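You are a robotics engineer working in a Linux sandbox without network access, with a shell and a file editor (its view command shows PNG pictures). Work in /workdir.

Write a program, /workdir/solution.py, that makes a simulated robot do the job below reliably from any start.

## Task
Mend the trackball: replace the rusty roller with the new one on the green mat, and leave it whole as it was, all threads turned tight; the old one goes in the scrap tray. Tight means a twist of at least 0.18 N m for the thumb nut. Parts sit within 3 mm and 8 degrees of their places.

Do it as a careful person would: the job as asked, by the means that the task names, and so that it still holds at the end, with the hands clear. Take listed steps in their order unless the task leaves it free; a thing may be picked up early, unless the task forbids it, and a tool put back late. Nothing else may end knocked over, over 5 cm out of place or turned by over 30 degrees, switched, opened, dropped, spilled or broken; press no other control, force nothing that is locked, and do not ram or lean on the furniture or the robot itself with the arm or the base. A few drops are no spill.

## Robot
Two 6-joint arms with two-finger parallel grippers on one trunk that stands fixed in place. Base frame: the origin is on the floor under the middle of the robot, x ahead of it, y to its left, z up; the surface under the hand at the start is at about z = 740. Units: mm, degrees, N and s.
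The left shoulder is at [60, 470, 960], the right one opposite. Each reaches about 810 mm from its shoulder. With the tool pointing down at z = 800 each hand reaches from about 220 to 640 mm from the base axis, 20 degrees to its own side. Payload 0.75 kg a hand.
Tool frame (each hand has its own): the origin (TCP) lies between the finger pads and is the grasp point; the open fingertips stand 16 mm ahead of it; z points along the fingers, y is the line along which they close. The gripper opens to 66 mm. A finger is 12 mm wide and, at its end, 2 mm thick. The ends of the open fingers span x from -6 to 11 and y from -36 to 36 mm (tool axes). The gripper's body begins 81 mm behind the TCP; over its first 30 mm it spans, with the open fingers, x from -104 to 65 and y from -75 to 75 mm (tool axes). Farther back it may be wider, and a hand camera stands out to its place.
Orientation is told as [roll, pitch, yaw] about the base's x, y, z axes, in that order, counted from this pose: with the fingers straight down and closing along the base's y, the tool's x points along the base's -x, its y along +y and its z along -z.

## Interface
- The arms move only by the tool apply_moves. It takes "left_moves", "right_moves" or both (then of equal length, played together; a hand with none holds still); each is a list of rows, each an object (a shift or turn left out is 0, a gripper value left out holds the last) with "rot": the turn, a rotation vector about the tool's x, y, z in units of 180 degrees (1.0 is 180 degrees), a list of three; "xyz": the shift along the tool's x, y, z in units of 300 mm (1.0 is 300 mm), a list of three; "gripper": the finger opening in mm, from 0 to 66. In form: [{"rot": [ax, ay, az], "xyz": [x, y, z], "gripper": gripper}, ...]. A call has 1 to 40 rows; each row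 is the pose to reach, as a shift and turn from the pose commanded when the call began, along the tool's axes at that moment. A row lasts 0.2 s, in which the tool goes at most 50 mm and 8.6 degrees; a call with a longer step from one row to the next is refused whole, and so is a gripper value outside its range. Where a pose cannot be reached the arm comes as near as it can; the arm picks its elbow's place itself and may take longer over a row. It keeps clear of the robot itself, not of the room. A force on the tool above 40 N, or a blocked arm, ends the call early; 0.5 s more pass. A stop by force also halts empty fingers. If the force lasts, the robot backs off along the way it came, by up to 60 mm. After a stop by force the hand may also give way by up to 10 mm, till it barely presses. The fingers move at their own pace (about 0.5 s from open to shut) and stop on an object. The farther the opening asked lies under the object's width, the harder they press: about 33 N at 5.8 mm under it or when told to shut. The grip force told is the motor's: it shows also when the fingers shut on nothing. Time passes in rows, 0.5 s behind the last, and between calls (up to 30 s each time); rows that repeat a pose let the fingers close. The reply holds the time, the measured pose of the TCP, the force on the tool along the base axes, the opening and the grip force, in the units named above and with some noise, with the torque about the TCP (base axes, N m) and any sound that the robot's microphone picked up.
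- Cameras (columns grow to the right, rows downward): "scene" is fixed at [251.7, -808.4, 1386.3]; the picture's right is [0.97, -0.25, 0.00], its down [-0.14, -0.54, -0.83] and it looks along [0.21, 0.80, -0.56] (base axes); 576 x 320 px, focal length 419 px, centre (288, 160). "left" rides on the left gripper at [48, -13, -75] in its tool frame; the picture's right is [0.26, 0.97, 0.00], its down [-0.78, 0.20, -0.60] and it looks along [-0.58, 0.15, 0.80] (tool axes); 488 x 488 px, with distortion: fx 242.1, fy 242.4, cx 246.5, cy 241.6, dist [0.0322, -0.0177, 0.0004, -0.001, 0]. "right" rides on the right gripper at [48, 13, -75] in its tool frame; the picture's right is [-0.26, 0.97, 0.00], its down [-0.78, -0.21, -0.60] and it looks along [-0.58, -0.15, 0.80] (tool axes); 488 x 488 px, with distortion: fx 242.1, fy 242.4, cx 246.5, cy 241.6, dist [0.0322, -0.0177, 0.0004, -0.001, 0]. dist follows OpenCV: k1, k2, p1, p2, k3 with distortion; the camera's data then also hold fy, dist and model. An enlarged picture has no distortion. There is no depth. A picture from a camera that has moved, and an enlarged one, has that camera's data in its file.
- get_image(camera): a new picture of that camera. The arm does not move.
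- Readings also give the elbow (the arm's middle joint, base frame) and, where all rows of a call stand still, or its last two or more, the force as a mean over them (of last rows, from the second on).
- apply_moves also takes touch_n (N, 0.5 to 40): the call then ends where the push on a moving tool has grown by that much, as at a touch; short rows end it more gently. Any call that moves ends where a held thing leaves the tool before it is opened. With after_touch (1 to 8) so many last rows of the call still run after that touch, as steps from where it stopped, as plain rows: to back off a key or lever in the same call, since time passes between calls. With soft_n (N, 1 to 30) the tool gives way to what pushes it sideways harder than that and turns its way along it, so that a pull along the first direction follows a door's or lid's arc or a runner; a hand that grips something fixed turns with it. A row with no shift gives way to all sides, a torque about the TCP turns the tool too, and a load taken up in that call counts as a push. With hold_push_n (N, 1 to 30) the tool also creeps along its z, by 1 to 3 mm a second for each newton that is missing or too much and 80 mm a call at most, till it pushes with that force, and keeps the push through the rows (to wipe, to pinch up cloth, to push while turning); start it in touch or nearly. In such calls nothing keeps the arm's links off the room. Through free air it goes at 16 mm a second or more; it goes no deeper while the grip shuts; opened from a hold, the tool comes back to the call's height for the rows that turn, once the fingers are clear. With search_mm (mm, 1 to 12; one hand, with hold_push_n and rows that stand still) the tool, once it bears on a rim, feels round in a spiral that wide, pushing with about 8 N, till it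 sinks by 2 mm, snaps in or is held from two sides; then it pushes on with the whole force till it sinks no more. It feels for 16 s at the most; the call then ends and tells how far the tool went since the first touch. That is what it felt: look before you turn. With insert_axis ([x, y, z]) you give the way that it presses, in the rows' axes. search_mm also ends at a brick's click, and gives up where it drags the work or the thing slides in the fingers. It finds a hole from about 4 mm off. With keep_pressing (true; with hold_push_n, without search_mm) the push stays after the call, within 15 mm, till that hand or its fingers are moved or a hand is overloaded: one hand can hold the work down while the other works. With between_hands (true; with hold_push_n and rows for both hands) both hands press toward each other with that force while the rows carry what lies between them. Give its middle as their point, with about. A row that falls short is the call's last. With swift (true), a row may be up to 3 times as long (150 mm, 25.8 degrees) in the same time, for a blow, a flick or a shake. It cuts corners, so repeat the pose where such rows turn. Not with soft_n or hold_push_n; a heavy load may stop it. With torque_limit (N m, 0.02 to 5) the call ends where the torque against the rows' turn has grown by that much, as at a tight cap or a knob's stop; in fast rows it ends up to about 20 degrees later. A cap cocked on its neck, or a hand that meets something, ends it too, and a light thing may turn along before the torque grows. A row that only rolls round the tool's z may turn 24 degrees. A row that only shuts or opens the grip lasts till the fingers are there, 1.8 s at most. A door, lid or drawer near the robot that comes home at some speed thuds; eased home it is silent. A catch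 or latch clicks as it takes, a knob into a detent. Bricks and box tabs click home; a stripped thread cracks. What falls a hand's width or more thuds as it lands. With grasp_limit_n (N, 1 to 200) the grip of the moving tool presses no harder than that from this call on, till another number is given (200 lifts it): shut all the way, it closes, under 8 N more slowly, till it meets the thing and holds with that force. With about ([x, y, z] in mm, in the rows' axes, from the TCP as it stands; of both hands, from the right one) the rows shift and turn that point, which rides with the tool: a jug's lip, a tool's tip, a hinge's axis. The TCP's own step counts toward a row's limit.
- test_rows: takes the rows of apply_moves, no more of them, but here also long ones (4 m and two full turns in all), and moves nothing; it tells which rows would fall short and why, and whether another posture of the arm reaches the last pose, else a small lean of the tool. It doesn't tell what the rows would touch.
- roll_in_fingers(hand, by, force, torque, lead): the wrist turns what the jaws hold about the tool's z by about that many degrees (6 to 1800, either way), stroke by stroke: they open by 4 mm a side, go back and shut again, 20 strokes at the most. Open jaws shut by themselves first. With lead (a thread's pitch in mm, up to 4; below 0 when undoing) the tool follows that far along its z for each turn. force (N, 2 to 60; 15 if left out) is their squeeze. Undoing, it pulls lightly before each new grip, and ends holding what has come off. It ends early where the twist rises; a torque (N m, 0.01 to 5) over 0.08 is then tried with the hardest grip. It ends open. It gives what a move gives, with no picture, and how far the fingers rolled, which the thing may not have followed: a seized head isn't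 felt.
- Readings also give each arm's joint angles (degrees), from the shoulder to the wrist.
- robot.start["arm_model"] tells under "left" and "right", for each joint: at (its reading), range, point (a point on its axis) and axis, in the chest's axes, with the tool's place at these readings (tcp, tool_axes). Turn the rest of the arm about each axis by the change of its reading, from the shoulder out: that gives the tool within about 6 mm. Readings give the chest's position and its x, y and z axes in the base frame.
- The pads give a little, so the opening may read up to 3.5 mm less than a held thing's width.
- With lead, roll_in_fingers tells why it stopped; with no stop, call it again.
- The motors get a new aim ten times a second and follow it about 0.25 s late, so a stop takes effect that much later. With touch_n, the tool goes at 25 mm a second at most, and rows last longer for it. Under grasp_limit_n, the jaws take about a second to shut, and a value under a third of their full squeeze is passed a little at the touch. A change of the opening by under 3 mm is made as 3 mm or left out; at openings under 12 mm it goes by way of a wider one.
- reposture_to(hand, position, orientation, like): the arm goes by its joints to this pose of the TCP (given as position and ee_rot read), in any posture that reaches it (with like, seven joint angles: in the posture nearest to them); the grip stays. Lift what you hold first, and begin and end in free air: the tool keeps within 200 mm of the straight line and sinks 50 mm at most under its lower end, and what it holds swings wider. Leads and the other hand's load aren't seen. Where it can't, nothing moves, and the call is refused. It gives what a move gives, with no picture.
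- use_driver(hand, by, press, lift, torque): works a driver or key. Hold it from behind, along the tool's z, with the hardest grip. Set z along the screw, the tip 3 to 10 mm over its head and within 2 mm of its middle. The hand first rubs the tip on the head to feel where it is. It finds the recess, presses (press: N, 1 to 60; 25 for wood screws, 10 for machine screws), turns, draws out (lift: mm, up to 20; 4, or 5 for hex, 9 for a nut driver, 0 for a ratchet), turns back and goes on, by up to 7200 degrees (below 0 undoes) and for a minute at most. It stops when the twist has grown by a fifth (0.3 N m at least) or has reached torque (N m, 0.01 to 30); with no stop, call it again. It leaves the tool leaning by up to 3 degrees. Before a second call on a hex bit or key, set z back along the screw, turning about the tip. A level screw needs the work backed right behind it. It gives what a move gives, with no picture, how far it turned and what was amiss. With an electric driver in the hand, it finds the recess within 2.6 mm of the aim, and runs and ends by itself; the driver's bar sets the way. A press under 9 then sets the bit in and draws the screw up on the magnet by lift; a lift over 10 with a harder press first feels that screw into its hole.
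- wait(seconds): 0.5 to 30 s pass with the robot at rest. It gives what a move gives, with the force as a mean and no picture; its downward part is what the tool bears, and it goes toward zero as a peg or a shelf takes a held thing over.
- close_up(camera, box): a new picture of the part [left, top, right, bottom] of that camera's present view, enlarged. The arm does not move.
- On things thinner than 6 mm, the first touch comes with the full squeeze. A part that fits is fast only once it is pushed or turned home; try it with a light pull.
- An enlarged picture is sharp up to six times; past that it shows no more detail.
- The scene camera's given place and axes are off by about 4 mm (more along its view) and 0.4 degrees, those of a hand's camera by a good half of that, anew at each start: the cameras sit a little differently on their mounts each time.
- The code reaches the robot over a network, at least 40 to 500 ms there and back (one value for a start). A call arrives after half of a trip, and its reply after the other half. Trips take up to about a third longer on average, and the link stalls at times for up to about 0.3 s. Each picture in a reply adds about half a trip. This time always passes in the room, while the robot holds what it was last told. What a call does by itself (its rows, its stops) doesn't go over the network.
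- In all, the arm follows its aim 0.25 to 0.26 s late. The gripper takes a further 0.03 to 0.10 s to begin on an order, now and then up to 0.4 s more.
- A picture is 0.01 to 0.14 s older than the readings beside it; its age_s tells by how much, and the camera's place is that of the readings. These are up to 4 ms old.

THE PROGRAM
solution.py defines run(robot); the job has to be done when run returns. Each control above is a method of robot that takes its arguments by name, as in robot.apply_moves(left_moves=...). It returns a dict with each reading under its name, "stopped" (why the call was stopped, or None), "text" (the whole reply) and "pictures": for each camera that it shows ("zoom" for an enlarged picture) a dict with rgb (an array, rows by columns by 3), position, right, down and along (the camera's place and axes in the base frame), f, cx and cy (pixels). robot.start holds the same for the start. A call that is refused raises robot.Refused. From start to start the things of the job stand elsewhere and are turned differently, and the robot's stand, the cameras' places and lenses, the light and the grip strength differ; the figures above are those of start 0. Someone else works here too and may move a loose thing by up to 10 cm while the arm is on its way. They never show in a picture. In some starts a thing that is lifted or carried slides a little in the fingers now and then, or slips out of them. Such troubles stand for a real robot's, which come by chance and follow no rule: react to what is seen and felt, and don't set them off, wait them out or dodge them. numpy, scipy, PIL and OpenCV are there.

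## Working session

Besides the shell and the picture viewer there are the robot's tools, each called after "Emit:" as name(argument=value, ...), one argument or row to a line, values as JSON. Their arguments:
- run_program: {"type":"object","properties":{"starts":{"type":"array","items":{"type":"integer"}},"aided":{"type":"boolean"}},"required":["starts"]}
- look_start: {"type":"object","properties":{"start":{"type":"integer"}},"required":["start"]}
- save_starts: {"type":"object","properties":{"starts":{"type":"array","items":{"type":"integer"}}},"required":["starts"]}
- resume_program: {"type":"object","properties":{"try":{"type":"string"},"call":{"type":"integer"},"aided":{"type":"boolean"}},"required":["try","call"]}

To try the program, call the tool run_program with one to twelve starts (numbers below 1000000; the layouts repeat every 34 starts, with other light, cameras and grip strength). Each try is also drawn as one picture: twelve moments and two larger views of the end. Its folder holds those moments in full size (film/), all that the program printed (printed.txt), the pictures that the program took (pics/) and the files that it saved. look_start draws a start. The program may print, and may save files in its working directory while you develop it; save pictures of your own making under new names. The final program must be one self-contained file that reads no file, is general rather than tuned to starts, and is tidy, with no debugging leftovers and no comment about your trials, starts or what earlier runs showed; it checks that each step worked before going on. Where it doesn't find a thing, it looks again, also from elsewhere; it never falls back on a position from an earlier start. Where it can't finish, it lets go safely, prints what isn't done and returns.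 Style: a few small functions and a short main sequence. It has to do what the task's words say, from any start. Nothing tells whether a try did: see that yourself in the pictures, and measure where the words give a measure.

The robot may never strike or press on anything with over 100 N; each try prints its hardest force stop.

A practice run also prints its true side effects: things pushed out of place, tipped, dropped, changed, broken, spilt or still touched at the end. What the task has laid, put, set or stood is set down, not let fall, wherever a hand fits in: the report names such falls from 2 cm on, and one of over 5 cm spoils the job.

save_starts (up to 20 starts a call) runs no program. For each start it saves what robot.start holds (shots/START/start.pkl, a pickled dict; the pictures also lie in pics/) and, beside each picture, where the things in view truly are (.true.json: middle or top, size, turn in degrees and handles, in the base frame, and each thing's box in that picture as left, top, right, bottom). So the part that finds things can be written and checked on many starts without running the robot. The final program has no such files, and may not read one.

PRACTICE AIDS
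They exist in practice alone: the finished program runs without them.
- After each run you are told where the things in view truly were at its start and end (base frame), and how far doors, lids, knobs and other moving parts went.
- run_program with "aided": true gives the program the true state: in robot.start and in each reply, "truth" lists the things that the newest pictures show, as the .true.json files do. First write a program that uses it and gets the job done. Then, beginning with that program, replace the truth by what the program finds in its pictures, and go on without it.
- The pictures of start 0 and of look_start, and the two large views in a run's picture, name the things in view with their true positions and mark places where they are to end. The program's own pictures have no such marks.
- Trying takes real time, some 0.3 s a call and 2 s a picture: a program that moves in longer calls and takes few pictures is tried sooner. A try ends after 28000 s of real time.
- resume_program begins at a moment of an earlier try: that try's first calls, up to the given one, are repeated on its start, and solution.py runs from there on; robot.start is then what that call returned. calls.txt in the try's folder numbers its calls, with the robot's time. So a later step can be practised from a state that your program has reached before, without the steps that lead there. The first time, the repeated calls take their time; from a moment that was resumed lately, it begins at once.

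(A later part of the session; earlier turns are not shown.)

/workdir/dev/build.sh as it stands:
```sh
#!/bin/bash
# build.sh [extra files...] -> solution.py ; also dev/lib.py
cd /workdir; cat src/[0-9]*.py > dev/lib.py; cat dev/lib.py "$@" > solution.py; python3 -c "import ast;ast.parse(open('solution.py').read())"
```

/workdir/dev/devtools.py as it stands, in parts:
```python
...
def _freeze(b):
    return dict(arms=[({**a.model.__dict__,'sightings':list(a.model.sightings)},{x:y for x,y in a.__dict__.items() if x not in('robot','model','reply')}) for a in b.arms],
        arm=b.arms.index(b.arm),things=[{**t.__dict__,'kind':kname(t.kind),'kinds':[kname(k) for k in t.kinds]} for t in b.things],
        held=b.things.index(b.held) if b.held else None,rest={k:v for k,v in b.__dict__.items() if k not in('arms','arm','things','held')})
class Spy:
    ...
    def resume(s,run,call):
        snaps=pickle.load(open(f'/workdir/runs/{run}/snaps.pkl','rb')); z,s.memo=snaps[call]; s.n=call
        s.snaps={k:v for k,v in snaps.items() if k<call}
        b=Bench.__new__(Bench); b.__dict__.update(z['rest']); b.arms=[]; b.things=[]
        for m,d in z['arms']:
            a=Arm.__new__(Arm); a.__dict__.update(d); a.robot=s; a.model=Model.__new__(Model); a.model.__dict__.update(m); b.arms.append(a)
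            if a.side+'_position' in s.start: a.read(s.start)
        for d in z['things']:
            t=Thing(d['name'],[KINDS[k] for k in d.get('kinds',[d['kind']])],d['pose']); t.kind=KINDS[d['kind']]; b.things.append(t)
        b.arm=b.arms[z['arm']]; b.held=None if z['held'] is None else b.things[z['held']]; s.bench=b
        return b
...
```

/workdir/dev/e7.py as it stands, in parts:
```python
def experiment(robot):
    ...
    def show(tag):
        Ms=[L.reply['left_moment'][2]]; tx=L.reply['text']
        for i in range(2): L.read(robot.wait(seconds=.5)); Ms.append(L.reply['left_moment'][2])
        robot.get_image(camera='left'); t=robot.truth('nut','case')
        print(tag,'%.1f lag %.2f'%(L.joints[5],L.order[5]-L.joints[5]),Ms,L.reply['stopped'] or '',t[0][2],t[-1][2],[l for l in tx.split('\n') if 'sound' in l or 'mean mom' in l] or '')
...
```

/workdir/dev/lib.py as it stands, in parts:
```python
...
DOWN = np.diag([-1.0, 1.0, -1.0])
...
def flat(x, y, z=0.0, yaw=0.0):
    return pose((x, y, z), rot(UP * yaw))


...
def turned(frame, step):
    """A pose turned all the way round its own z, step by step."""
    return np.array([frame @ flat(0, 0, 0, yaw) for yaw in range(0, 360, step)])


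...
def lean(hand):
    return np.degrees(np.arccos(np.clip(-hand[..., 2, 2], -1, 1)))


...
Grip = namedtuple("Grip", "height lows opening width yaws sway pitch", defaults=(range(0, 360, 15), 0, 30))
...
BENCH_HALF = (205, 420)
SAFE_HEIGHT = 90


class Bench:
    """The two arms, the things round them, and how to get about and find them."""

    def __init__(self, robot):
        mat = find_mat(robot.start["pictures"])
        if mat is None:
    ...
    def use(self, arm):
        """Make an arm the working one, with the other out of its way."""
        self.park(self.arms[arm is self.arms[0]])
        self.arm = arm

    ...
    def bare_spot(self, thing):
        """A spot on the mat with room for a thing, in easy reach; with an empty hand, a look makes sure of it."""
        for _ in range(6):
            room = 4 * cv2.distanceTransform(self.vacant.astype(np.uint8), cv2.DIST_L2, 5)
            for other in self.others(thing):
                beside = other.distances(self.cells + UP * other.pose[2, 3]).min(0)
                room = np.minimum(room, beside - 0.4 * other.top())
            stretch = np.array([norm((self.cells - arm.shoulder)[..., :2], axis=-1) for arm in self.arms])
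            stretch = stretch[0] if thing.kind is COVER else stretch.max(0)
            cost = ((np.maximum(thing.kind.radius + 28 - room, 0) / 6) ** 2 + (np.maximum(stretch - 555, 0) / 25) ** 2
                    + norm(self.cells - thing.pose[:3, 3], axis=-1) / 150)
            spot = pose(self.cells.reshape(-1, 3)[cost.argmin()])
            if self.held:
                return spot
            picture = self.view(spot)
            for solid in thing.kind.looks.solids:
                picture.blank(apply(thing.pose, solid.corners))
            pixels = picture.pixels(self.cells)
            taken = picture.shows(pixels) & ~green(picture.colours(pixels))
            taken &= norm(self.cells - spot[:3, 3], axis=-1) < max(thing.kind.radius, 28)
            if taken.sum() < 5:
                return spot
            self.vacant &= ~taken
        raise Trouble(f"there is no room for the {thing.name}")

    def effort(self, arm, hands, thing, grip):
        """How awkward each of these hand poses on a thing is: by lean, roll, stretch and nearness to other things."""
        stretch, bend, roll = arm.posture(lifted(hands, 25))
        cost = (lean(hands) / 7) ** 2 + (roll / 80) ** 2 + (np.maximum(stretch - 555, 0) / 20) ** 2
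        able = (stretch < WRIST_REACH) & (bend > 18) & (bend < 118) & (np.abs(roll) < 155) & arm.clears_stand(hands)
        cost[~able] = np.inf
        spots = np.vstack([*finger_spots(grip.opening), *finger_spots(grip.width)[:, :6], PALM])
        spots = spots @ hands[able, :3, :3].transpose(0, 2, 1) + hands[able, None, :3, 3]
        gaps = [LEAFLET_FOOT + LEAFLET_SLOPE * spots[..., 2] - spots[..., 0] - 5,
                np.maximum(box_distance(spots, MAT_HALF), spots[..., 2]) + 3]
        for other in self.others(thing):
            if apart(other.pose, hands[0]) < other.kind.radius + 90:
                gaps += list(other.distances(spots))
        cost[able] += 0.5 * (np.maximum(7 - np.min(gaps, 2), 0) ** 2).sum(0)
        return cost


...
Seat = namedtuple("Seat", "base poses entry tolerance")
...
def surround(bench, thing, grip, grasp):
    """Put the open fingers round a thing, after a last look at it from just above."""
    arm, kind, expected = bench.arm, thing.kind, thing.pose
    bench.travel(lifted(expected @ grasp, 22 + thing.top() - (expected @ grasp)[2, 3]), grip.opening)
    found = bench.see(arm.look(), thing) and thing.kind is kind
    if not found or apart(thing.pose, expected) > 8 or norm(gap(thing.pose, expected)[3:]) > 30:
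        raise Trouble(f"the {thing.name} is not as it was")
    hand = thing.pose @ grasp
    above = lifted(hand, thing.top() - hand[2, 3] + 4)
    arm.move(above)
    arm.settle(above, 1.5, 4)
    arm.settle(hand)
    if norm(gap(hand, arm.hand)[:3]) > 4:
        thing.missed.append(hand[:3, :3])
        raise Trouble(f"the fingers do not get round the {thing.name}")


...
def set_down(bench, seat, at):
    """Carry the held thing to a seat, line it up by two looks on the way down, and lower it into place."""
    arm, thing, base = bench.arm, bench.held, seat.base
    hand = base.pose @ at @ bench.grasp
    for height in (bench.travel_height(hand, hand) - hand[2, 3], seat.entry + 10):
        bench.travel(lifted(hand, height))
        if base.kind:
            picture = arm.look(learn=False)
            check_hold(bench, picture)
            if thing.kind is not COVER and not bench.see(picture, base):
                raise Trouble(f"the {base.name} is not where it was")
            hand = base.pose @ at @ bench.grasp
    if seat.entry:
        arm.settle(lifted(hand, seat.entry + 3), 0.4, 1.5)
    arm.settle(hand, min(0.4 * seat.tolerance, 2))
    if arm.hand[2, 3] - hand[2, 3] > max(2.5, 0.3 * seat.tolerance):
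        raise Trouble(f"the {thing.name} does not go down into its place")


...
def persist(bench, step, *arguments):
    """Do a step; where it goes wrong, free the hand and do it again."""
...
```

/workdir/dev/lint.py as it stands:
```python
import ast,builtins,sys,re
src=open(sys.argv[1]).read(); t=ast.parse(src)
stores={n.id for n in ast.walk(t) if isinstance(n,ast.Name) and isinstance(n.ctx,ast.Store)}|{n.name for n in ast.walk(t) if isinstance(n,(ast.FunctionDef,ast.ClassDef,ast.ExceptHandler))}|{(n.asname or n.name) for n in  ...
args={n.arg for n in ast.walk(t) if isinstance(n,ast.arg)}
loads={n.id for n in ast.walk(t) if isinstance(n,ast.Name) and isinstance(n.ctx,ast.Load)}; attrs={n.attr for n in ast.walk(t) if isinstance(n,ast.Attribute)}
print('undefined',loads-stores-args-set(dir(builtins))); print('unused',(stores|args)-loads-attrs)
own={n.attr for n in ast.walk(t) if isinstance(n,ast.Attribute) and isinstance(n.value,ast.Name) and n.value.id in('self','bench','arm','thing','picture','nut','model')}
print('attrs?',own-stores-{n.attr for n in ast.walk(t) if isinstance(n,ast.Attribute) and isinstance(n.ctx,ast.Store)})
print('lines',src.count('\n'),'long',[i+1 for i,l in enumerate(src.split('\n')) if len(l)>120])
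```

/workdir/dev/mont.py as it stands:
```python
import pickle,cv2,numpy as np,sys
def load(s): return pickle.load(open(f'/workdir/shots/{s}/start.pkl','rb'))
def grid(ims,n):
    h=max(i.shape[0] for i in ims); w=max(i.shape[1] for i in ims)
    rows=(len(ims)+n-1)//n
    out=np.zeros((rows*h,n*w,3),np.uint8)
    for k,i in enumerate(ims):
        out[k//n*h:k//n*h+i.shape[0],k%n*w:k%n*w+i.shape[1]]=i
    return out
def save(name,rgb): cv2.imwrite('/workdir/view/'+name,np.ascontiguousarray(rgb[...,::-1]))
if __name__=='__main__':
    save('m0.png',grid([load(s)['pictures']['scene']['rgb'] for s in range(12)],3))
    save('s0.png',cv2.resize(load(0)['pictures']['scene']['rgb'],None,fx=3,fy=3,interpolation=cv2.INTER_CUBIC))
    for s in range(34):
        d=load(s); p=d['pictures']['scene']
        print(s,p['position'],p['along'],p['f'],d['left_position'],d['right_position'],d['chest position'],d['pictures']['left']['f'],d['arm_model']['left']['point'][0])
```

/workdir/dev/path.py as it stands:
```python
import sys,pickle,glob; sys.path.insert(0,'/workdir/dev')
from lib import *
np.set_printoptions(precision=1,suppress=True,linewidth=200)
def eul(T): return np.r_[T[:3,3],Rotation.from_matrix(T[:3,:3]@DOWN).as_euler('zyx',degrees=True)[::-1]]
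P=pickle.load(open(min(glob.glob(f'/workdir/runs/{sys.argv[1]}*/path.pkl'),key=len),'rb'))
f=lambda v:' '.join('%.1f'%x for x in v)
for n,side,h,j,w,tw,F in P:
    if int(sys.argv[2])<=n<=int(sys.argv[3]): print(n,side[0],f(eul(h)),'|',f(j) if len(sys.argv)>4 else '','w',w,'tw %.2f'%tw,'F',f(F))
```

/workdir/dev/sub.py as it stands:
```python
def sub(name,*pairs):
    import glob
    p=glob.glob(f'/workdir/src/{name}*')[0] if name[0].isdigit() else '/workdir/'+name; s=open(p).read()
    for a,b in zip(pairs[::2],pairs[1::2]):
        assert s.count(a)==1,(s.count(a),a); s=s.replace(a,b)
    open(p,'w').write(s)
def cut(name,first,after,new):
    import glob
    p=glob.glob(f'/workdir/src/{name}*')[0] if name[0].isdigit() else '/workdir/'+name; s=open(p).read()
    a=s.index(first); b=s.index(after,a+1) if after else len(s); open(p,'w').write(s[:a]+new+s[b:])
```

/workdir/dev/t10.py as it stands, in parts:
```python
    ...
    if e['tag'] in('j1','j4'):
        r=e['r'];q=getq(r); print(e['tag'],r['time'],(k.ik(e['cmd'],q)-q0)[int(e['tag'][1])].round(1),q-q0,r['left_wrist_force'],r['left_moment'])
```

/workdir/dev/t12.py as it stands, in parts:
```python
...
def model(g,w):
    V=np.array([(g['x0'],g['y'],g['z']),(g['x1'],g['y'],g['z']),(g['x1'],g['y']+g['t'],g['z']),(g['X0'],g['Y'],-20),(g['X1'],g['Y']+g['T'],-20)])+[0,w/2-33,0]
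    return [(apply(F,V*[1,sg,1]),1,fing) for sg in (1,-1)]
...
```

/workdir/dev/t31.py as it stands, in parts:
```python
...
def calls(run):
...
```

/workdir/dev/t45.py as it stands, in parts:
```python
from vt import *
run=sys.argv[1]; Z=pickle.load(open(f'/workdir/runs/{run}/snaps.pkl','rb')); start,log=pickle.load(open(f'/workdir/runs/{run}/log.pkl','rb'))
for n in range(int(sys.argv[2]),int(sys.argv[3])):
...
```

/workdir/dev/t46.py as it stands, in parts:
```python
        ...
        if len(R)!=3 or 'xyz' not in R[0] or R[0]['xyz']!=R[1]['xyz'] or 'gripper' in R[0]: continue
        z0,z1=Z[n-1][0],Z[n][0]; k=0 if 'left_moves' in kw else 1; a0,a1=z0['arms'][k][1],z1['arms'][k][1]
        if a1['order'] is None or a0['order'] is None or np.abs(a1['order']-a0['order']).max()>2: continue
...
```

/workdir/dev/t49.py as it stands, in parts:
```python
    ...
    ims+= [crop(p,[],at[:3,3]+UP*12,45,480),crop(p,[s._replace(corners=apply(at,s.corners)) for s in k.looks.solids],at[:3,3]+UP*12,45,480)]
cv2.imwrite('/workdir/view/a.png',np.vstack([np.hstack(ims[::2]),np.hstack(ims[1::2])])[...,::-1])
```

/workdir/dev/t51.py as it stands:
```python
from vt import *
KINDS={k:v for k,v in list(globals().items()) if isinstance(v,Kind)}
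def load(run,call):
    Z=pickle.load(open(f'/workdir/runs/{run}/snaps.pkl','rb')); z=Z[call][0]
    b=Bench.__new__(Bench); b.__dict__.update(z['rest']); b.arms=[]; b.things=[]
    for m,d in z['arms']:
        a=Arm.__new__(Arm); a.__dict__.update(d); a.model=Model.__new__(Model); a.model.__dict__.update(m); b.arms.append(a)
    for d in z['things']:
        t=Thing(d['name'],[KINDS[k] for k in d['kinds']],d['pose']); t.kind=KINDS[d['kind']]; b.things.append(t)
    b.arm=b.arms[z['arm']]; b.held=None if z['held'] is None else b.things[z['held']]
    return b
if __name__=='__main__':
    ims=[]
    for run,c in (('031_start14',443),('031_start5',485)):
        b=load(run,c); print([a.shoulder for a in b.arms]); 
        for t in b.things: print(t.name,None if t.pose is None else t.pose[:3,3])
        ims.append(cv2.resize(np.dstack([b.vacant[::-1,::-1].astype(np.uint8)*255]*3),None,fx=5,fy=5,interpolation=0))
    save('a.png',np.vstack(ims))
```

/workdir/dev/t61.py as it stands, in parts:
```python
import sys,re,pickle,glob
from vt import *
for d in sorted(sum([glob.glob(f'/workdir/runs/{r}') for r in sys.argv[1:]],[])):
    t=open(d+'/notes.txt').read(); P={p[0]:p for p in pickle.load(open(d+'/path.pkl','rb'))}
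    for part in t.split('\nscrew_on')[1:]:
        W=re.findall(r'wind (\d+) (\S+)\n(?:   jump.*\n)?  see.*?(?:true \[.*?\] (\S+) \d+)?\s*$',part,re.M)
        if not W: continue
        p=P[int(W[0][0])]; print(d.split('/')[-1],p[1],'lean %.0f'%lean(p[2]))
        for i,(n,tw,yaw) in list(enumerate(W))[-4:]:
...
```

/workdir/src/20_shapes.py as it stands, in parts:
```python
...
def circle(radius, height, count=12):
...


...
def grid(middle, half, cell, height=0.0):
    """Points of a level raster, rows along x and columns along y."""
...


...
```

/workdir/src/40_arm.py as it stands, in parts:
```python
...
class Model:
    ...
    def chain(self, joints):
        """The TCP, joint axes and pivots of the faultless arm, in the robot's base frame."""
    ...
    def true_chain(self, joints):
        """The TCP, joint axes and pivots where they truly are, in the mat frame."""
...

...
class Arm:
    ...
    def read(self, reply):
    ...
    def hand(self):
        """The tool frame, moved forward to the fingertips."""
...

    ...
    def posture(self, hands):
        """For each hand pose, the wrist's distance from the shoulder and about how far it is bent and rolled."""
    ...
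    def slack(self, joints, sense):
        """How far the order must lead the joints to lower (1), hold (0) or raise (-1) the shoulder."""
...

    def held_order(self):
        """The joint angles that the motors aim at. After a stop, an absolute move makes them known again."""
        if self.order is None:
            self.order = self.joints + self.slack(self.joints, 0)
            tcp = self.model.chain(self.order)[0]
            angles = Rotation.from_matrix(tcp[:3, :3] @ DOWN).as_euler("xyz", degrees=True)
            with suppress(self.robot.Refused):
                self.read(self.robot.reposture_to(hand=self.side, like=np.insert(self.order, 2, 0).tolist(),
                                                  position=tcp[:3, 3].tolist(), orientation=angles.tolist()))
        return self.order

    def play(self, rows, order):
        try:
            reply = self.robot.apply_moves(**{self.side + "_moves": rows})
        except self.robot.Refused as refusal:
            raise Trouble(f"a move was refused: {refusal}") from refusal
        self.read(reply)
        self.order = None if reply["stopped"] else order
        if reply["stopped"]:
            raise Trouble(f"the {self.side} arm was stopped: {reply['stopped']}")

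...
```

```bash
cd /workdir; python3 dev/path.py 033_start31 859 893 j | cut -d' ' -f1,3-5,9-15,20- ; python3 - <<'E'
import pickle,sys,glob
sys.path.insert(0,'dev')
from t51 import *
b=load('033_start31',858); print(b.arms[0].model.errors.round(1), b.arms[0].model.limits, b.arms[0].posture(b.arms[0].hand[None]))
m=b.arms[0].model
for e in (0,5,10,15,20,25,30,35,40):
    j=b.arms[0].joints.copy(); j[2]=e; p=m.chain(j)[2]; q=m.true_chain(j)[2]; print(e,round(norm(p[4]-p[1]),1),round(norm(q[4]-q[1]),1),end='; ')
E
```

```text
859 80.1 -45.8 75.3 | 45.6 62.1 30.1 -0.3 80.6 -0.2 F -18.0 18.9 -0.6
860 79.7 -45.5 65.7 | 45.7 63.0 30.2 -0.3 80.0 -0.6 F -4.7 5.9 -0.9
861 81.4 -46.8 71.5 | 45.6 62.8 29.4 -0.3 80.4 -0.6 F -7.8 8.0 -1.2
862 82.4 -48.0 77.8 | 45.7 62.9 28.0 -0.4 81.4 -0.3 F 3.6 -3.7 3.2
863 80.9 -46.2 69.1 | 45.6 63.9 27.6 -0.4 81.8 -0.3 F -13.6 12.8 -1.7
864 81.0 -46.0 63.7 | 45.7 64.1 28.2 -0.5 81.0 -0.5 F 18.3 -18.0 -1.4
865 80.1 -45.0 68.2 | 45.7 64.0 27.5 -0.5 82.1 -0.5 F 13.7 -13.5 -0.2
866 79.6 -46.0 68.5 | 45.7 63.9 27.8 -0.2 81.9 -0.5 F -6.0 6.7 -4.0
867 78.9 -45.1 65.9 | 45.7 63.7 28.7 -0.3 81.4 -0.5 F 15.6 -15.9 -0.3
868 78.7 -44.5 69.3 | 45.7 63.4 28.5 -0.4 81.9 -0.1 F -6.3 7.0 -3.9
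869 81.7 -47.3 76.5 | 45.7 63.9 26.3 -0.4 82.7 -0.1 F 5.4 -5.1 3.7
870 80.2 -45.8 65.3 | 45.7 64.8 26.6 -0.4 82.4 -0.5 F 5.0 -5.7 0.1
871 80.4 -46.0 68.7 | 45.7 64.8 26.0 -0.4 83.0 -0.5 F 10.4 -11.0 1.5
872 80.5 -45.9 67.8 | 45.7 64.7 26.3 -0.4 82.7 -0.5 F 13.9 -14.8 0.0
873 79.5 -44.3 65.2 | 45.6 64.5 27.1 -0.4 82.4 -0.5 F 18.9 -20.8 1.2
874 81.7 -46.5 79.2 | 45.6 64.0 25.6 -0.4 83.5 -0.5 F -16.8 16.8 -0.8
875 80.6 -45.6 72.7 | 45.6 64.9 24.9 -0.4 84.0 -0.5 F 7.3 -7.5 0.6
876 80.8 -45.3 65.0 | 45.6 65.8 24.6 -0.4 83.7 -0.5 F 15.1 -14.9 4.6
877 81.0 -46.4 69.4 | 45.7 65.1 25.2 -0.5 83.4 -0.5 F -12.2 12.2 -1.0
878 79.8 -44.9 65.1 | 45.7 65.4 25.4 -0.5 83.5 -0.5 F 17.6 -18.6 3.0
879 80.0 -45.1 64.8 | 45.7 65.7 24.9 -0.5 83.7 -0.2 F 14.4 -16.3 7.1
880 80.6 -46.1 65.1 | 45.7 65.8 24.6 -0.5 83.6 -0.2 F -10.3 11.0 2.5
881 81.9 -46.5 60.2 | 45.6 66.9 23.3 -0.5 83.8 -0.3 F -17.1 19.9 -4.3
882 81.8 -46.4 60.0 | 45.6 66.3 24.6 -0.5 83.0 -0.6 F 17.4 -17.4 2.7
883 82.2 -49.0 74.6 | 45.7 66.1 22.3 -0.3 84.9 -0.6 F 2.5 -1.1 2.8
884 82.0 -48.8 74.7 | 45.7 66.5 21.5 -0.3 85.5 -0.6 F -12.7 13.5 0.7
885 83.7 -50.0 81.7 | 45.7 66.5 20.1 -0.3 86.2 -0.2 F 2.7 -3.3 3.4
886 84.4 -50.1 94.4 | 45.7 66.8 17.1 -0.5 88.5 -0.2 F -14.2 14.6 4.0
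887 84.5 -50.3 104.5 | 45.7 66.9 15.0 -0.5 90.2 -0.5 F 1.1 -0.6 2.5
888 82.0 -47.8 101.9 | 45.7 67.0 15.2 -0.5 90.9 -0.5 F -2.0 1.6 -1.3
889 81.5 -47.4 102.2 | 45.7 67.8 13.6 -0.4 92.0 -0.5 F 0.8 0.1 2.8
890 81.3 -46.9 101.6 | 45.7 68.1 13.0 -0.4 92.3 -0.5 F -5.1 5.2 2.4
891 78.8 -44.1 80.4 | 45.7 70.8 11.5 -0.4 93.0 -0.5 F 0.0 -0.6 -5.4
892 80.3 -45.7 82.3 | 45.7 70.2 12.4 -0.4 92.1 -0.5 F -2.9 3.2 4.4
893 84.0 -48.9 98.0 | 45.6 67.3 15.3 -0.4 90.0 -0.5 F -15.0 15.5 7.3
[-0.3 -0.2  0.4  0.1  2.2 -2.4  0.  -0.1  0.4 -0.1 -1.2 -0.  -0.1 -0.  -0.  -0.   0.  -0.   3.1 -3.7 -1.6  0.1  0.2 -0.1  0.7  4.   0.9 -0.  -0.1 -0.4] [[-175.  175.]
 [-104.   70.]
 [   2.  178.]
 [-175.  175.]
 [-105.  126.]
 [-175.  175.]] (array([597.45]), array([82.98]), array([-3.15]))
0 602.9 603.0; 5 604.9 605.0; 10 605.8 605.8; 15 605.5 605.5; 20 604.0 604.0; 25 601.5 601.4; 30 597.7 597.6; 35 592.8 592.6; 40 586.8 586.6; 
```

```bash
cd /workdir/dev; cat > t64.py <<'E'
from vt import *
for run in sys.argv[1:]:
    Z=pickle.load(open(f'/workdir/runs/{run}/snaps.pkl','rb'))
    D=np.array([np.r_[n,z[0]['arms'][0][1]['joints'],z[0]['arms'][0][1]['order']] for n,z in Z.items() if z[0]['arm']==0 and z[0]['arms'][0][1]['order'] is not None])
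    print(run)
    for lo,hi in ((0,400),(400,800),(800,2000)):
        s=''
        for a,b in ((10,25),(25,30),(30,35),(35,40),(40,50),(50,70),(70,120)):
            m=(D[:,3]>a)&(D[:,3]<=b)&(D[:,0]>lo)&(D[:,0]<=hi)
            s+=' %3d:'%b+('%5.2f(%3d)'%(np.mean((D[:,3]-D[:,9])[m]),m.sum()) if m.any() else ' '*10)
        print('  ',lo,s)
E
python3 t64.py 033_start{31,24,26,32,1,20}
```

```text
033_start31
   0   25:            30:-0.52(  2)  35: 0.22(  6)  40: 0.68(  2)  50: 0.11(116)  70: 0.22( 76) 120: 0.25(170)
   400   25:            30:            35:            40:            50:            70:-0.01( 71) 120:-0.12(276)
   800   25:-0.73( 29)  30:-0.47( 23)  35: 0.68( 29)  40: 1.58( 32)  50: 1.36(408)  70: 0.37( 80) 120:-0.05( 21)
033_start24
   0   25:            30:            35: 0.55( 25)  40: 1.03( 23)  50: 0.63(147)  70: 0.59( 45) 120: 0.27(118)
   400   25:            30:            35:            40: 0.74(  6)  50: 0.87( 19)  70: 0.69(188) 120: 0.60(145)
   800   25:            30:            35: 1.16( 38)  40: 1.54( 23)  50:            70:           120: 0.74( 73)
033_start26
   0   25:            30:            35: 0.63(  4)  40: 0.25(139)  50: 0.73( 84)  70: 0.34( 23) 120: 0.37(109)
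   400   25:            30:            35:-0.50(  2)  40: 0.92( 24)  50: 0.56(140)  70: 0.41( 77) 120: 0.26( 64)
   800   25:            30:            35: 0.06( 10)  40: 0.77(151)  50: 1.19(181)  70: 0.65( 27) 120: 0.37(186)
033_start32
   0   25:            30:            35: 0.44(  8)  40: 0.40( 11)  50: 0.41(107)  70: 0.45( 72) 120: 0.35(167)
   400   25:            30:            35:            40:            50:            70: 0.52( 71) 120: 0.39(238)
   800   25:            30:            35: 1.11(  8)  40: 1.75(  2)  50: 0.84(323)  70: 0.62( 30) 120: 0.45(118)
033_start1
   0   25:            30:            35: 0.30(  8)  40: 1.41(  2)  50: 0.61( 45)  70: 0.57( 31) 120: 0.44(131)
   400   25:            30:            35: 1.02( 10)  40: 2.99(  1)  50: 0.90( 47)  70: 0.60(158) 120: 0.31( 65)
   800   25:            30:            35: 0.82(  2)  40: 1.26(  2)  50:            70: 0.47(145) 120:          
033_start20
   0   25:            30:            35:-0.24( 10)  40: 0.28( 17)  50: 0.28( 83)  70: 0.33( 70) 120: 0.22(183)
   400   25:            30:            35:            40:            50:            70: 0.17(109) 120: 0.19(196)
   800   25:            30:            35: 0.23( 18)  40: 0.08( 14)  50: 0.30(308)  70: 0.19( 23) 120: 0.17( 86)
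```

```bash
cd /workdir/dev; python3 - <<'E'
from vt import *
from t51 import load
Z=pickle.load(open(f'/workdir/runs/033_start31/snaps.pkl','rb')); b=load('033_start31',858); A=b.arms[0]
for n in range(858,896):
    a=Z[n][0]['arms'][0][1]; p=Z[n-1][0]['arms'][0][1]
    print(n,'order-prev',(a['order']-A.slack(a['order'],0)-p['joints'])[[1,2,4]].round(2).tolist(),'moved',(a['joints']-p['joints'])[[1,2,4]].round(2).tolist(),'el %.1f'%a['joints'][2])
E
```

```text
858 order-prev [-0.5, 1.87, -1.24] moved [-0.18, 0.22, -0.09] el 30.0
859 order-prev [0.18, 1.47, -1.42] moved [0.2, 0.06, -0.29] el 30.1
860 order-prev [0.17, 1.5, -1.34] moved [0.86, 0.1, -0.52] el 30.2
861 order-prev [-0.84, 1.16, -0.56] moved [-0.15, -0.77, 0.36] el 29.4
862 order-prev [-0.56, 1.53, -0.76] moved [0.12, -1.42, 0.97] el 28.0
863 order-prev [0.02, 1.7, -0.88] moved [1.01, -0.41, 0.38] el 27.6
864 order-prev [-0.94, 1.42, -0.99] moved [0.2, 0.64, -0.77] el 28.2
865 order-prev [-1.31, 0.82, 0.28] moved [-0.1, -0.67, 1.12] el 27.5
866 order-prev [-1.12, 1.29, -0.8] moved [-0.15, 0.23, -0.24] el 27.8
867 order-prev [-0.92, 1.19, -0.48] moved [-0.2, 0.9, -0.5] el 28.7
868 order-prev [-0.84, 0.24, 0.12] moved [-0.25, -0.17, 0.51] el 28.5
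869 order-prev [-0.01, 0.46, -0.66] moved [0.42, -2.16, 0.84] el 26.3
870 order-prev [0.04, 1.67, -1.06] moved [0.93, 0.25, -0.31] el 26.6
871 order-prev [-1.08, 1.21, -0.38] moved [-0.03, -0.59, 0.55] el 26.0
872 order-prev [-1.0, 1.38, -0.78] moved [-0.06, 0.3, -0.25] el 26.3
873 order-prev [-0.97, 1.21, -0.32] moved [-0.19, 0.85, -0.27] el 27.1
874 order-prev [-0.93, 0.28, 0.07] moved [-0.53, -1.56, 1.1] el 25.6
875 order-prev [0.06, 1.64, -0.99] moved [0.97, -0.72, 0.48] el 24.9
876 order-prev [0.08, 1.56, -1.39] moved [0.88, -0.3, -0.28] el 24.6
877 order-prev [-1.02, 1.21, -0.73] moved [-0.71, 0.61, -0.38] el 25.2
878 order-prev [-0.4, 0.85, -0.14] moved [0.29, 0.2, 0.1] el 25.4
879 order-prev [0.14, 0.99, -0.67] moved [0.29, -0.53, 0.26] el 24.9
880 order-prev [0.11, 1.54, -1.29] moved [0.13, -0.29, -0.1] el 24.6
881 order-prev [0.08, 1.61, -1.37] moved [1.09, -1.25, 0.18] el 23.3
882 order-prev [-1.07, 1.46, -0.78] moved [-0.61, 1.28, -0.81] el 24.6
883 order-prev [-0.63, 0.42, 0.44] moved [-0.24, -2.29, 1.86] el 22.3
884 order-prev [-0.34, 1.77, -0.78] moved [0.4, -0.81, 0.59] el 21.5
885 order-prev [-0.59, 1.75, -0.83] moved [0.05, -1.4, 0.74] el 20.1
886 order-prev [-0.59, 1.84, -0.42] moved [0.28, -2.99, 2.31] el 17.1
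887 order-prev [-0.77, 1.82, -0.23] moved [0.11, -2.13, 1.65] el 15.0
888 order-prev [-0.76, 1.79, -0.14] moved [0.11, 0.22, 0.72] el 15.2
889 order-prev [0.06, 1.62, -0.49] moved [0.77, -1.62, 1.09] el 13.6
890 order-prev [0.1, 1.57, -0.94] moved [0.35, -0.59, 0.38] el 13.0
891 order-prev [0.11, 1.55, -1.0] moved [2.71, -1.47, 0.65] el 11.5
892 order-prev [0.24, 1.35, -1.73] moved [-0.61, 0.88, -0.92] el 12.4
893 order-prev [0.86, 0.73, -0.94] moved [-2.91, 2.92, -2.05] el 15.3
894 order-prev [-0.02, -0.67, 1.89] moved [-0.28, 2.2, 0.29] el 17.5
895 order-prev [0.44, -1.01, 0.56] moved [-0.13, -1.73, 1.06] el 15.8
```

```bash
cd /workdir/dev; cat > t65.py <<'E'
from vt import *
from t51 import load
import matplotlib; matplotlib.use('Agg'); import matplotlib.pyplot as plt
fig,ax=plt.subplots(3,5,figsize=(15,8))
for r,run in enumerate(sys.argv[1:]):
    Z=pickle.load(open(f'/workdir/runs/{run}/snaps.pkl','rb')); st,L=pickle.load(open(f'/workdir/runs/{run}/log.pkl','rb')); A=load(run,100).arms[0]
    D=[]
    for n,z in Z.items():
        a=z[0]['arms'][0][1]
        if z[0]['arm'] or a['order'] is None or 'left_moves' not in L[n-1][1]: continue
        rep=L[n-1][2]; tcp,axes,piv=A.model.chain(a['joints'])
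        tau=(np.cross(axes,tcp[:3,3]-piv)@rep['left_wrist_force'])/1000+axes@rep['left_moment']
        D.append(np.r_[n,a['joints'][2],(a['order']-a['joints'])[2],tau[2]])
    D=np.array(D)
    for c,(a,b) in enumerate(((10,32),(32,40),(40,50),(50,70),(70,120))):
        m=(D[:,1]>a)&(D[:,1]<=b); ax[r,c].scatter(D[m,2],D[m,3],c=D[m,0],s=8,vmin=0,vmax=1400); ax[r,c].set_title(f'{run} {a}-{b}'); ax[r,c].set_xlim(-4,5); ax[r,c].grid()
plt.tight_layout(); plt.savefig('/workdir/view/a.png',dpi=80)
E
python3 t65.py 033_start{31,26,32}
```

```text
Traceback (most recent call last):
  File "/workdir/dev/t65.py", line 3, in <module>
    import matplotlib; matplotlib.use('Agg'); import matplotlib.pyplot as plt
    ^^^^^^^^^^^^^^^^^
ModuleNotFoundError: No module named 'matplotlib'
```

View /workdir/view/a.png

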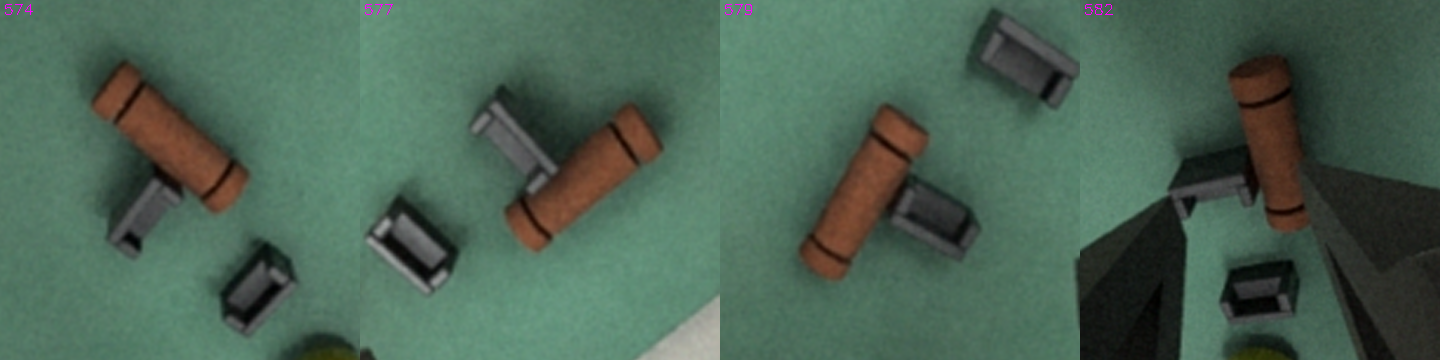

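```bash
cd /workdir/dev; python3 - <<'E'
s=open('t65.py').read()
s=s.replace("import matplotlib; matplotlib.use('Agg'); import matplotlib.pyplot as plt\nfig,ax=plt.subplots(3,5,figsize=(15,8))","im=np.full((660,1200,3),255,np.uint8)")
s=s[:s.index("        m=(D[:,1]>a)")]+'''        m=(D[:,1]>a)&(D[:,1]<=b); o=np.array([c*240+120,r*220+110])
        for k in range(-3,4): cv2.line(im,(o[0]+k*30,o[1]-100),(o[0]+k*30,o[1]+100),(220,)*3 if k else (0,0,0))
        cv2.line(im,(o[0]-100,o[1]),(o[0]+100,o[1]),(0,0,0)); cv2.putText(im,f'{run[-2:]} {a}-{b}',(o[0]-110,o[1]-90),0,.45,(0,0,0))
        for d in D[m]: cv2.circle(im,(int(o[0]+30*d[2]),int(o[1]-25*d[3])),2,(255-d[0]/6,0,d[0]/6),-1)
save('a.png',im)
'''
open('t65.py','w').write(s)
E
python3 t65.py 033_start{31,26,32}
```

```text
(no output)
```

View /workdir/view/a.png

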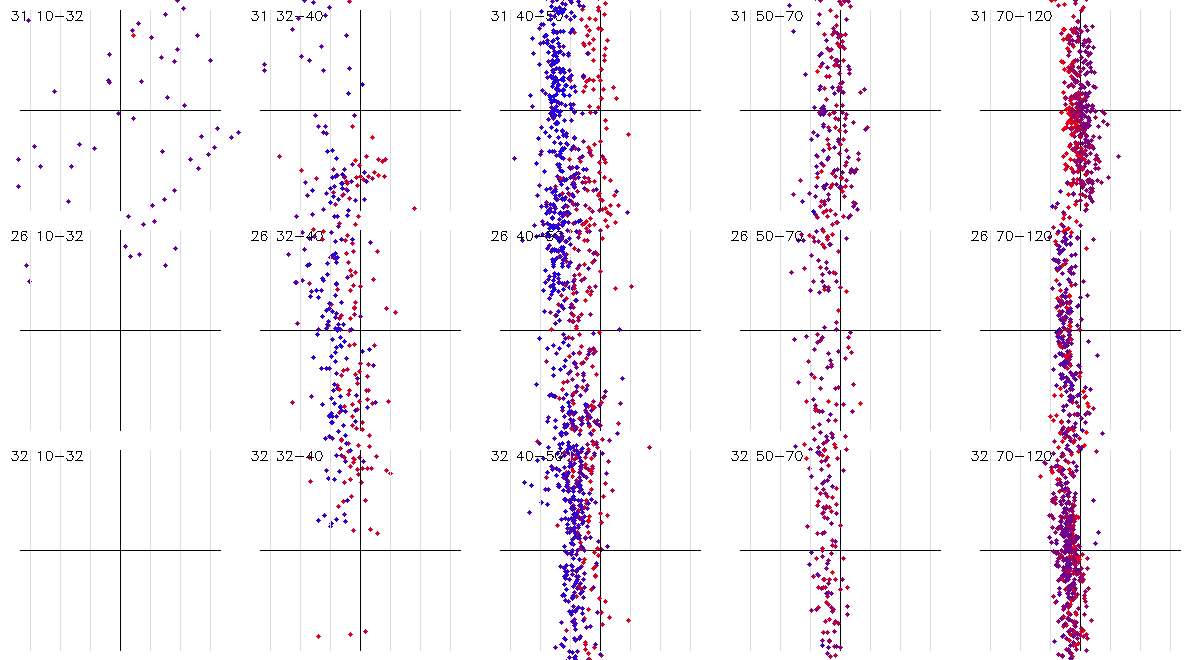

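```bash
cd /workdir; PYTHONPATH=dev python3 - <<'E'
from sub import *
sub('60','''        cost = (lean(hands) / 7) ** 2 + (roll / 80) ** 2 + (np.maximum(stretch - 555, 0) / 20) ** 2
''','''        cost = (lean(hands) / 7) ** 2 + (roll / 80) ** 2 + excess(stretch, 555, 20) + excess(stretch, 585, 3)
''','''            cost = ((np.maximum(thing.kind.radius + 28 - room, 0) / 6) ** 2 + (np.maximum(stretch - 555, 0) / 25) ** 2
''','''            cost = (excess(thing.kind.radius + 28, room, 6) + excess(stretch, 555, 25)
''','0.5 * (np.maximum(7 - np.min(gaps, 2), 0) ** 2).sum(0)','excess(7, np.min(gaps, 2), 1.4).sum(0)',
'''SAFE_HEIGHT = 90

''','''SAFE_HEIGHT = 90


def excess(value, limit, unit):
    """The cost of going over a limit."""
    return (np.maximum(value - limit, 0) / unit) ** 2

''')
sub('70','> max(2.5, 0.3 * seat.tolerance):','> (2.5 if seat.entry else 11):',
'''    arm, kind, expected = bench.arm, thing.kind, thing.pose
''','''    arm, kind, expected = bench.arm, thing.kind, thing.pose
    arm.anchor()
''')
cut('40','    def held_order(self):','    def play(','''    def anchor(self):
        """Order the present pose outright, so that it is known again what the motors aim at."""
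        self.order = self.joints + self.slack(self.joints, 0)
        tcp = self.model.chain(self.order)[0]
        angles = Rotation.from_matrix(tcp[:3, :3] @ DOWN).as_euler("xyz", degrees=True)
        with suppress(self.robot.Refused):
            self.read(self.robot.reposture_to(hand=self.side, like=np.insert(self.order, 2, 0).tolist(),
                                              position=tcp[:3, 3].tolist(), orientation=angles.tolist()))

    def held_order(self):
        """The joint angles that the motors aim at; a stop leaves them unknown."""
        if self.order is None:
            self.anchor()
        return self.order

''')
E
python3 - <<'E'
import pickle,glob,collections
C=collections.Counter()
for d in glob.glob('/workdir/runs/03[123]_*'):
    try: st,L=pickle.load(open(d+'/log.pkl','rb'))
    except: continue
    for i,(n,k,r) in enumerate(L):
        if n=='reposture_to' and i>30:
            s=k['hand']; p=[x for x in L[:i] if s+'_position' in x[2]][-1][2]
            import numpy as np
            print(d[-11:],i,np.subtract(r[s+'_position'],p[s+'_position']).round(1),round(r['time']-p['time'],1),r['stopped'])
    C[sum('reposture' in l for l in open(d+'/calls.txt'))-sum(n=='reposture_to' for n,k,r in L)]+=1
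print(C)
E
```

```text
032_start12 331 [-0.4  0.3  0. ] 0.8 None
033_start27 495 [-0.1  0.  -0.1] 0.7 None
033_start27 691 [-0.2 -0.5 -0.2] 0.8 None
032_start28 269 [-0.3 -0.4 -0.2] 1.2 None
/031_start5 692 [0. 0. 0.] 0.9 None
031_start11 147 [0.  0.1 0. ] 0.9 None
033_start26 218 [0.1 0.  0.2] 1.1 None
031_start15 347 [0. 0. 0.] 0.9 None
032_start26 592 [-0.1 -0.1 -0.7] 1.2 None
032_start26 713 [-0.2  0.3  0.1] 1.1 None
032_start26 1051 [-0.4  0.5 -0.8] 1.2 None
032_start19 582 [0.  0.  0.2] 1.0 None
032_start19 871 [0.  0.1 0.1] 1.0 None
Counter({0: 36})
```

```bash
cd /workdir; cat > dev/e40.py <<'E'
def experiment(robot):
    bench=robot.resume('033_start27',579); tray=bench.things[6]; rusty=bench.things[9]
    persist(bench, bring, rusty, Seat(tray, turned(flat(0, 0, 5), 30), 0, 30))
E
dev/build.sh dev/devtools.py dev/e40.py; python3 dev/lint.py dev/lib.py
```

```text
undefined set()
unused {'__init__', '_', 'run'}
attrs? set()
lines 1403 long []
```

Emit:
resume_program(
  try="033_start27",
  call=579,
  aided=true,
)

```text
start 27: the program crashed; ended at 1118 s after 57 calls; force stops 0; side effects: none; picture: runs/034_start27/film.png
truly, at the start (base frame, mm): roller middle [313.0, 51.0, 753.0], turned 27.0 degrees; yellow ball middle [445.0, 80.0, 786.0], turned -90.0 degrees; trackball cover middle [445.0, 80.0, 799.0], turned -90.0 degrees; thumb nut middle [397.0, 128.0, 804.0], turned -90.0 degrees; thumb nut middle [493.0, 32.0, 804.0], turned -90.0 degrees; scrap tray top [493.0, -73.0, 751.0], turned -13.0 degrees; scrap tray middle [493.0, -73.0, 758.0], turned -13.0 degrees; trackball case middle [445.0, 80.0, 777.0], turned -90.0 degrees; green mat middle [415.0, 80.0, 751.0], turned -90.0 degrees; yellow cloth middle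 [403.0, -347.0, 759.0], its own corners [[445.0, -449.0, 741.0], [429.0, -341.0, 741.0], [294.0, -259.0, 742.0], [481.0, -343.0, 742.0]], 25% lying open
truly, at the end (base frame, mm): roller middle [314.0, 50.0, 754.0], turned 27.0 degrees; roller middle [433.0, 56.0, 769.0], turned 151.0 degrees; roller middle [472.0, 80.0, 769.0], turned -89.0 degrees; yellow ball middle [500.0, 220.0, 776.0], turned -72.0 degrees; trackball cover middle [384.0, 270.0, 753.0], turned -75.0 degrees; thumb nut middle [317.0, -8.0, 754.0], turned 159.0 degrees; thumb nut middle [357.0, -35.0, 754.0], turned 54.0 degrees; rusty roller middle [490.0, -77.0, 758.0], turned -43.0 degrees; scrap tray top [493.0, -73.0, 751.0], turned -13.0 degrees; scrap tray middle [493.0, -73.0, 758.0], turned -13.0 degrees; trackball case middle [445.0, 79.0, 777.0], turned -89.0 degrees; green mat middle [415.0, 80.0, 751.0], turned -90.0 degrees; trackball leaflet middle [719.0, -245.0, 873.0], turned -90.0 degrees; yellow cloth middle [403.0, -347.0, 759.0], its own corners [[445.0, -449.0, 741.0], [429.0, -341.0, 741.0], [294.0, -259.0, 742.0], [481.0, -343.0, 742.0]], 25% lying open; pink arcade button middle [505.0, 460.0, 756.0], turned 90.0 degrees; orange arcade button middle [505.0, 528.0, 756.0], turned 90.0 degrees
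Traceback (most recent call last):
  File "solution.py", line 1518, in run
    spy.dump(); pickle.dump(SHOTS,open('shots.pkl','wb')); pickle.dump(PATH,open('path.pkl','wb'))
    ~~~~~~~~^^
  File "solution.py", line 1428, in dump
    s.snap(); pickle.dump((s.start,[(n,k,{**r,'pictures':0}) for n,k,r in s.log]),open('log.pkl','wb')); pickle.dump(s.snaps,open('snaps.pkl','wb'))
                                                                                                         ~~~~~~~~~~~^^^^^^^^^^^^^^^^^^^^^^^^^^^^^^^^
_pickle.PicklingError: Can't pickle <class '<run_path>.Grip'>: import of module '<run_path>' failed
```

```bash
cd /workdir; cut -c1-150 runs/034_start27/notes.txt | tail -12; PYTHONPATH=dev python3 - <<'E'
from sub import *
sub('dev/devtools.py',"rest={k:v for k,v in b.__dict__.items() if","rest={k:(tuple(v) if isinstance(v,Grip) else v) for k,v in b.__dict__.items() if",
"b.arms=[]; b.things=[]\n        for m,d","b.arms=[]; b.things=[]; b.grip=Grip(*b.grip) if getattr(b,'grip',0) else None\n        for m,d")
E
cd dev; python3 t61.py 033_start{19,20,31,32,4,26,1,0,3,33} | cut -c1-220
```

```text
  hold 614 None [  0.   -0.7   3.1  -6.1  -0.  -90.2] at [  77.6 -151.5   33.4] true [-101.   -30.     7.5] 27.0 11
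  see 614 scrap tray  [  81.5 -150.3    0.   -14. ] true [  78.  -153.    11.5] -13.0 0
  hold 617 None [  0.   -0.7   3.1  -6.1  -0.  -90.2] at [  81.  -150.6   15.1] true [-101.   -30.     7.5] 27.0 11
  see 617 scrap tray  [  75.5 -156.3    0.   -12. ] true [  78.  -153.    11.5] -13.0 0
  see 632 scrap tray  [  78.4 -152.4    0.   -20. ] true [  78.  -153.    11.5] -13.0 0
  see 632 rusty roller  [  73.8 -158.6    5.   136. ] true [  75.  -157.    11.5] -43.0 84
  see 634 scrap tray  [  78.4 -153.6    0.   -14. ] true [  78.  -153.    11.5] -13.0 0
  see 634 rusty roller  [  74.7 -157.8    5.   136. ] true [  75.  -157.    11.5] -43.0 84
  see 636 scrap tray  [  79.  -153.4    0.   -20. ] true [  78.  -153.    11.5] -13.0 0
  see 636 rusty roller  [  75.5 -157.4    5.   136. ] true [  75.  -157.    11.5] -43.0 84
  tri 636 rusty roller 0.22 z5.7 s1; -> [  74.7 -158.     5.    -0.     0.   136.5] true [  75.  -157.    11.5] -43.0 84
END 636 cpu 14 looks 10
033_start0 left lean 0
    turned    1 3 22 12 24 52
    turned    0 3 22 27 19 46
    turned    0 -8 20 24 19 48
    turned    1 0 32 11 25 46
033_start0 left lean 12
    turned   75 -1 9 2 17 11 15 10 11
    turned   63 -10 10 9 23 26 25 32 36
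    turned    6 -20 40
    turned    0 -22 42
033_start1 left lean 0
    turned    0 -3 26 13 17 43
    turned    0 -5 24 10 20 42
    turned    1 -17 20 18 14 32 43
    turned    1 -9 31 23 12 30 51
033_start1 right lean 0
    turned    1 -4 15 14 23 40
    turned    0 -13 22 15 22 38
    turned    1 -2 35 42
    turned   -1 2 31 34 40
033_start19 left lean 0
    turned   80 -7 4 4 5 3 5
    turned   64 -9 3 9 7 27 40
    turned    6 -12 46
    turned    1 -3 38 48
033_start19 left lean 13
    turned    2 -19 25 15 8 14 35 37 38
    turned    1 -16 23 16 13 10 33 43Traceback (most recent call last):
  File "/workdir/dev/t61.py", line 11, in <module>
    while P[n][4]<28: s.insert(0,'%.0f'%(100*P[n][5])); n-=1
          ~^^^
KeyError: 1397
```

```bash
cd /workdir; dev/build.sh dev/devtools.py; python3 -c "import ast;ast.parse(open('solution.py').read())"
```

```text
(no output)
```

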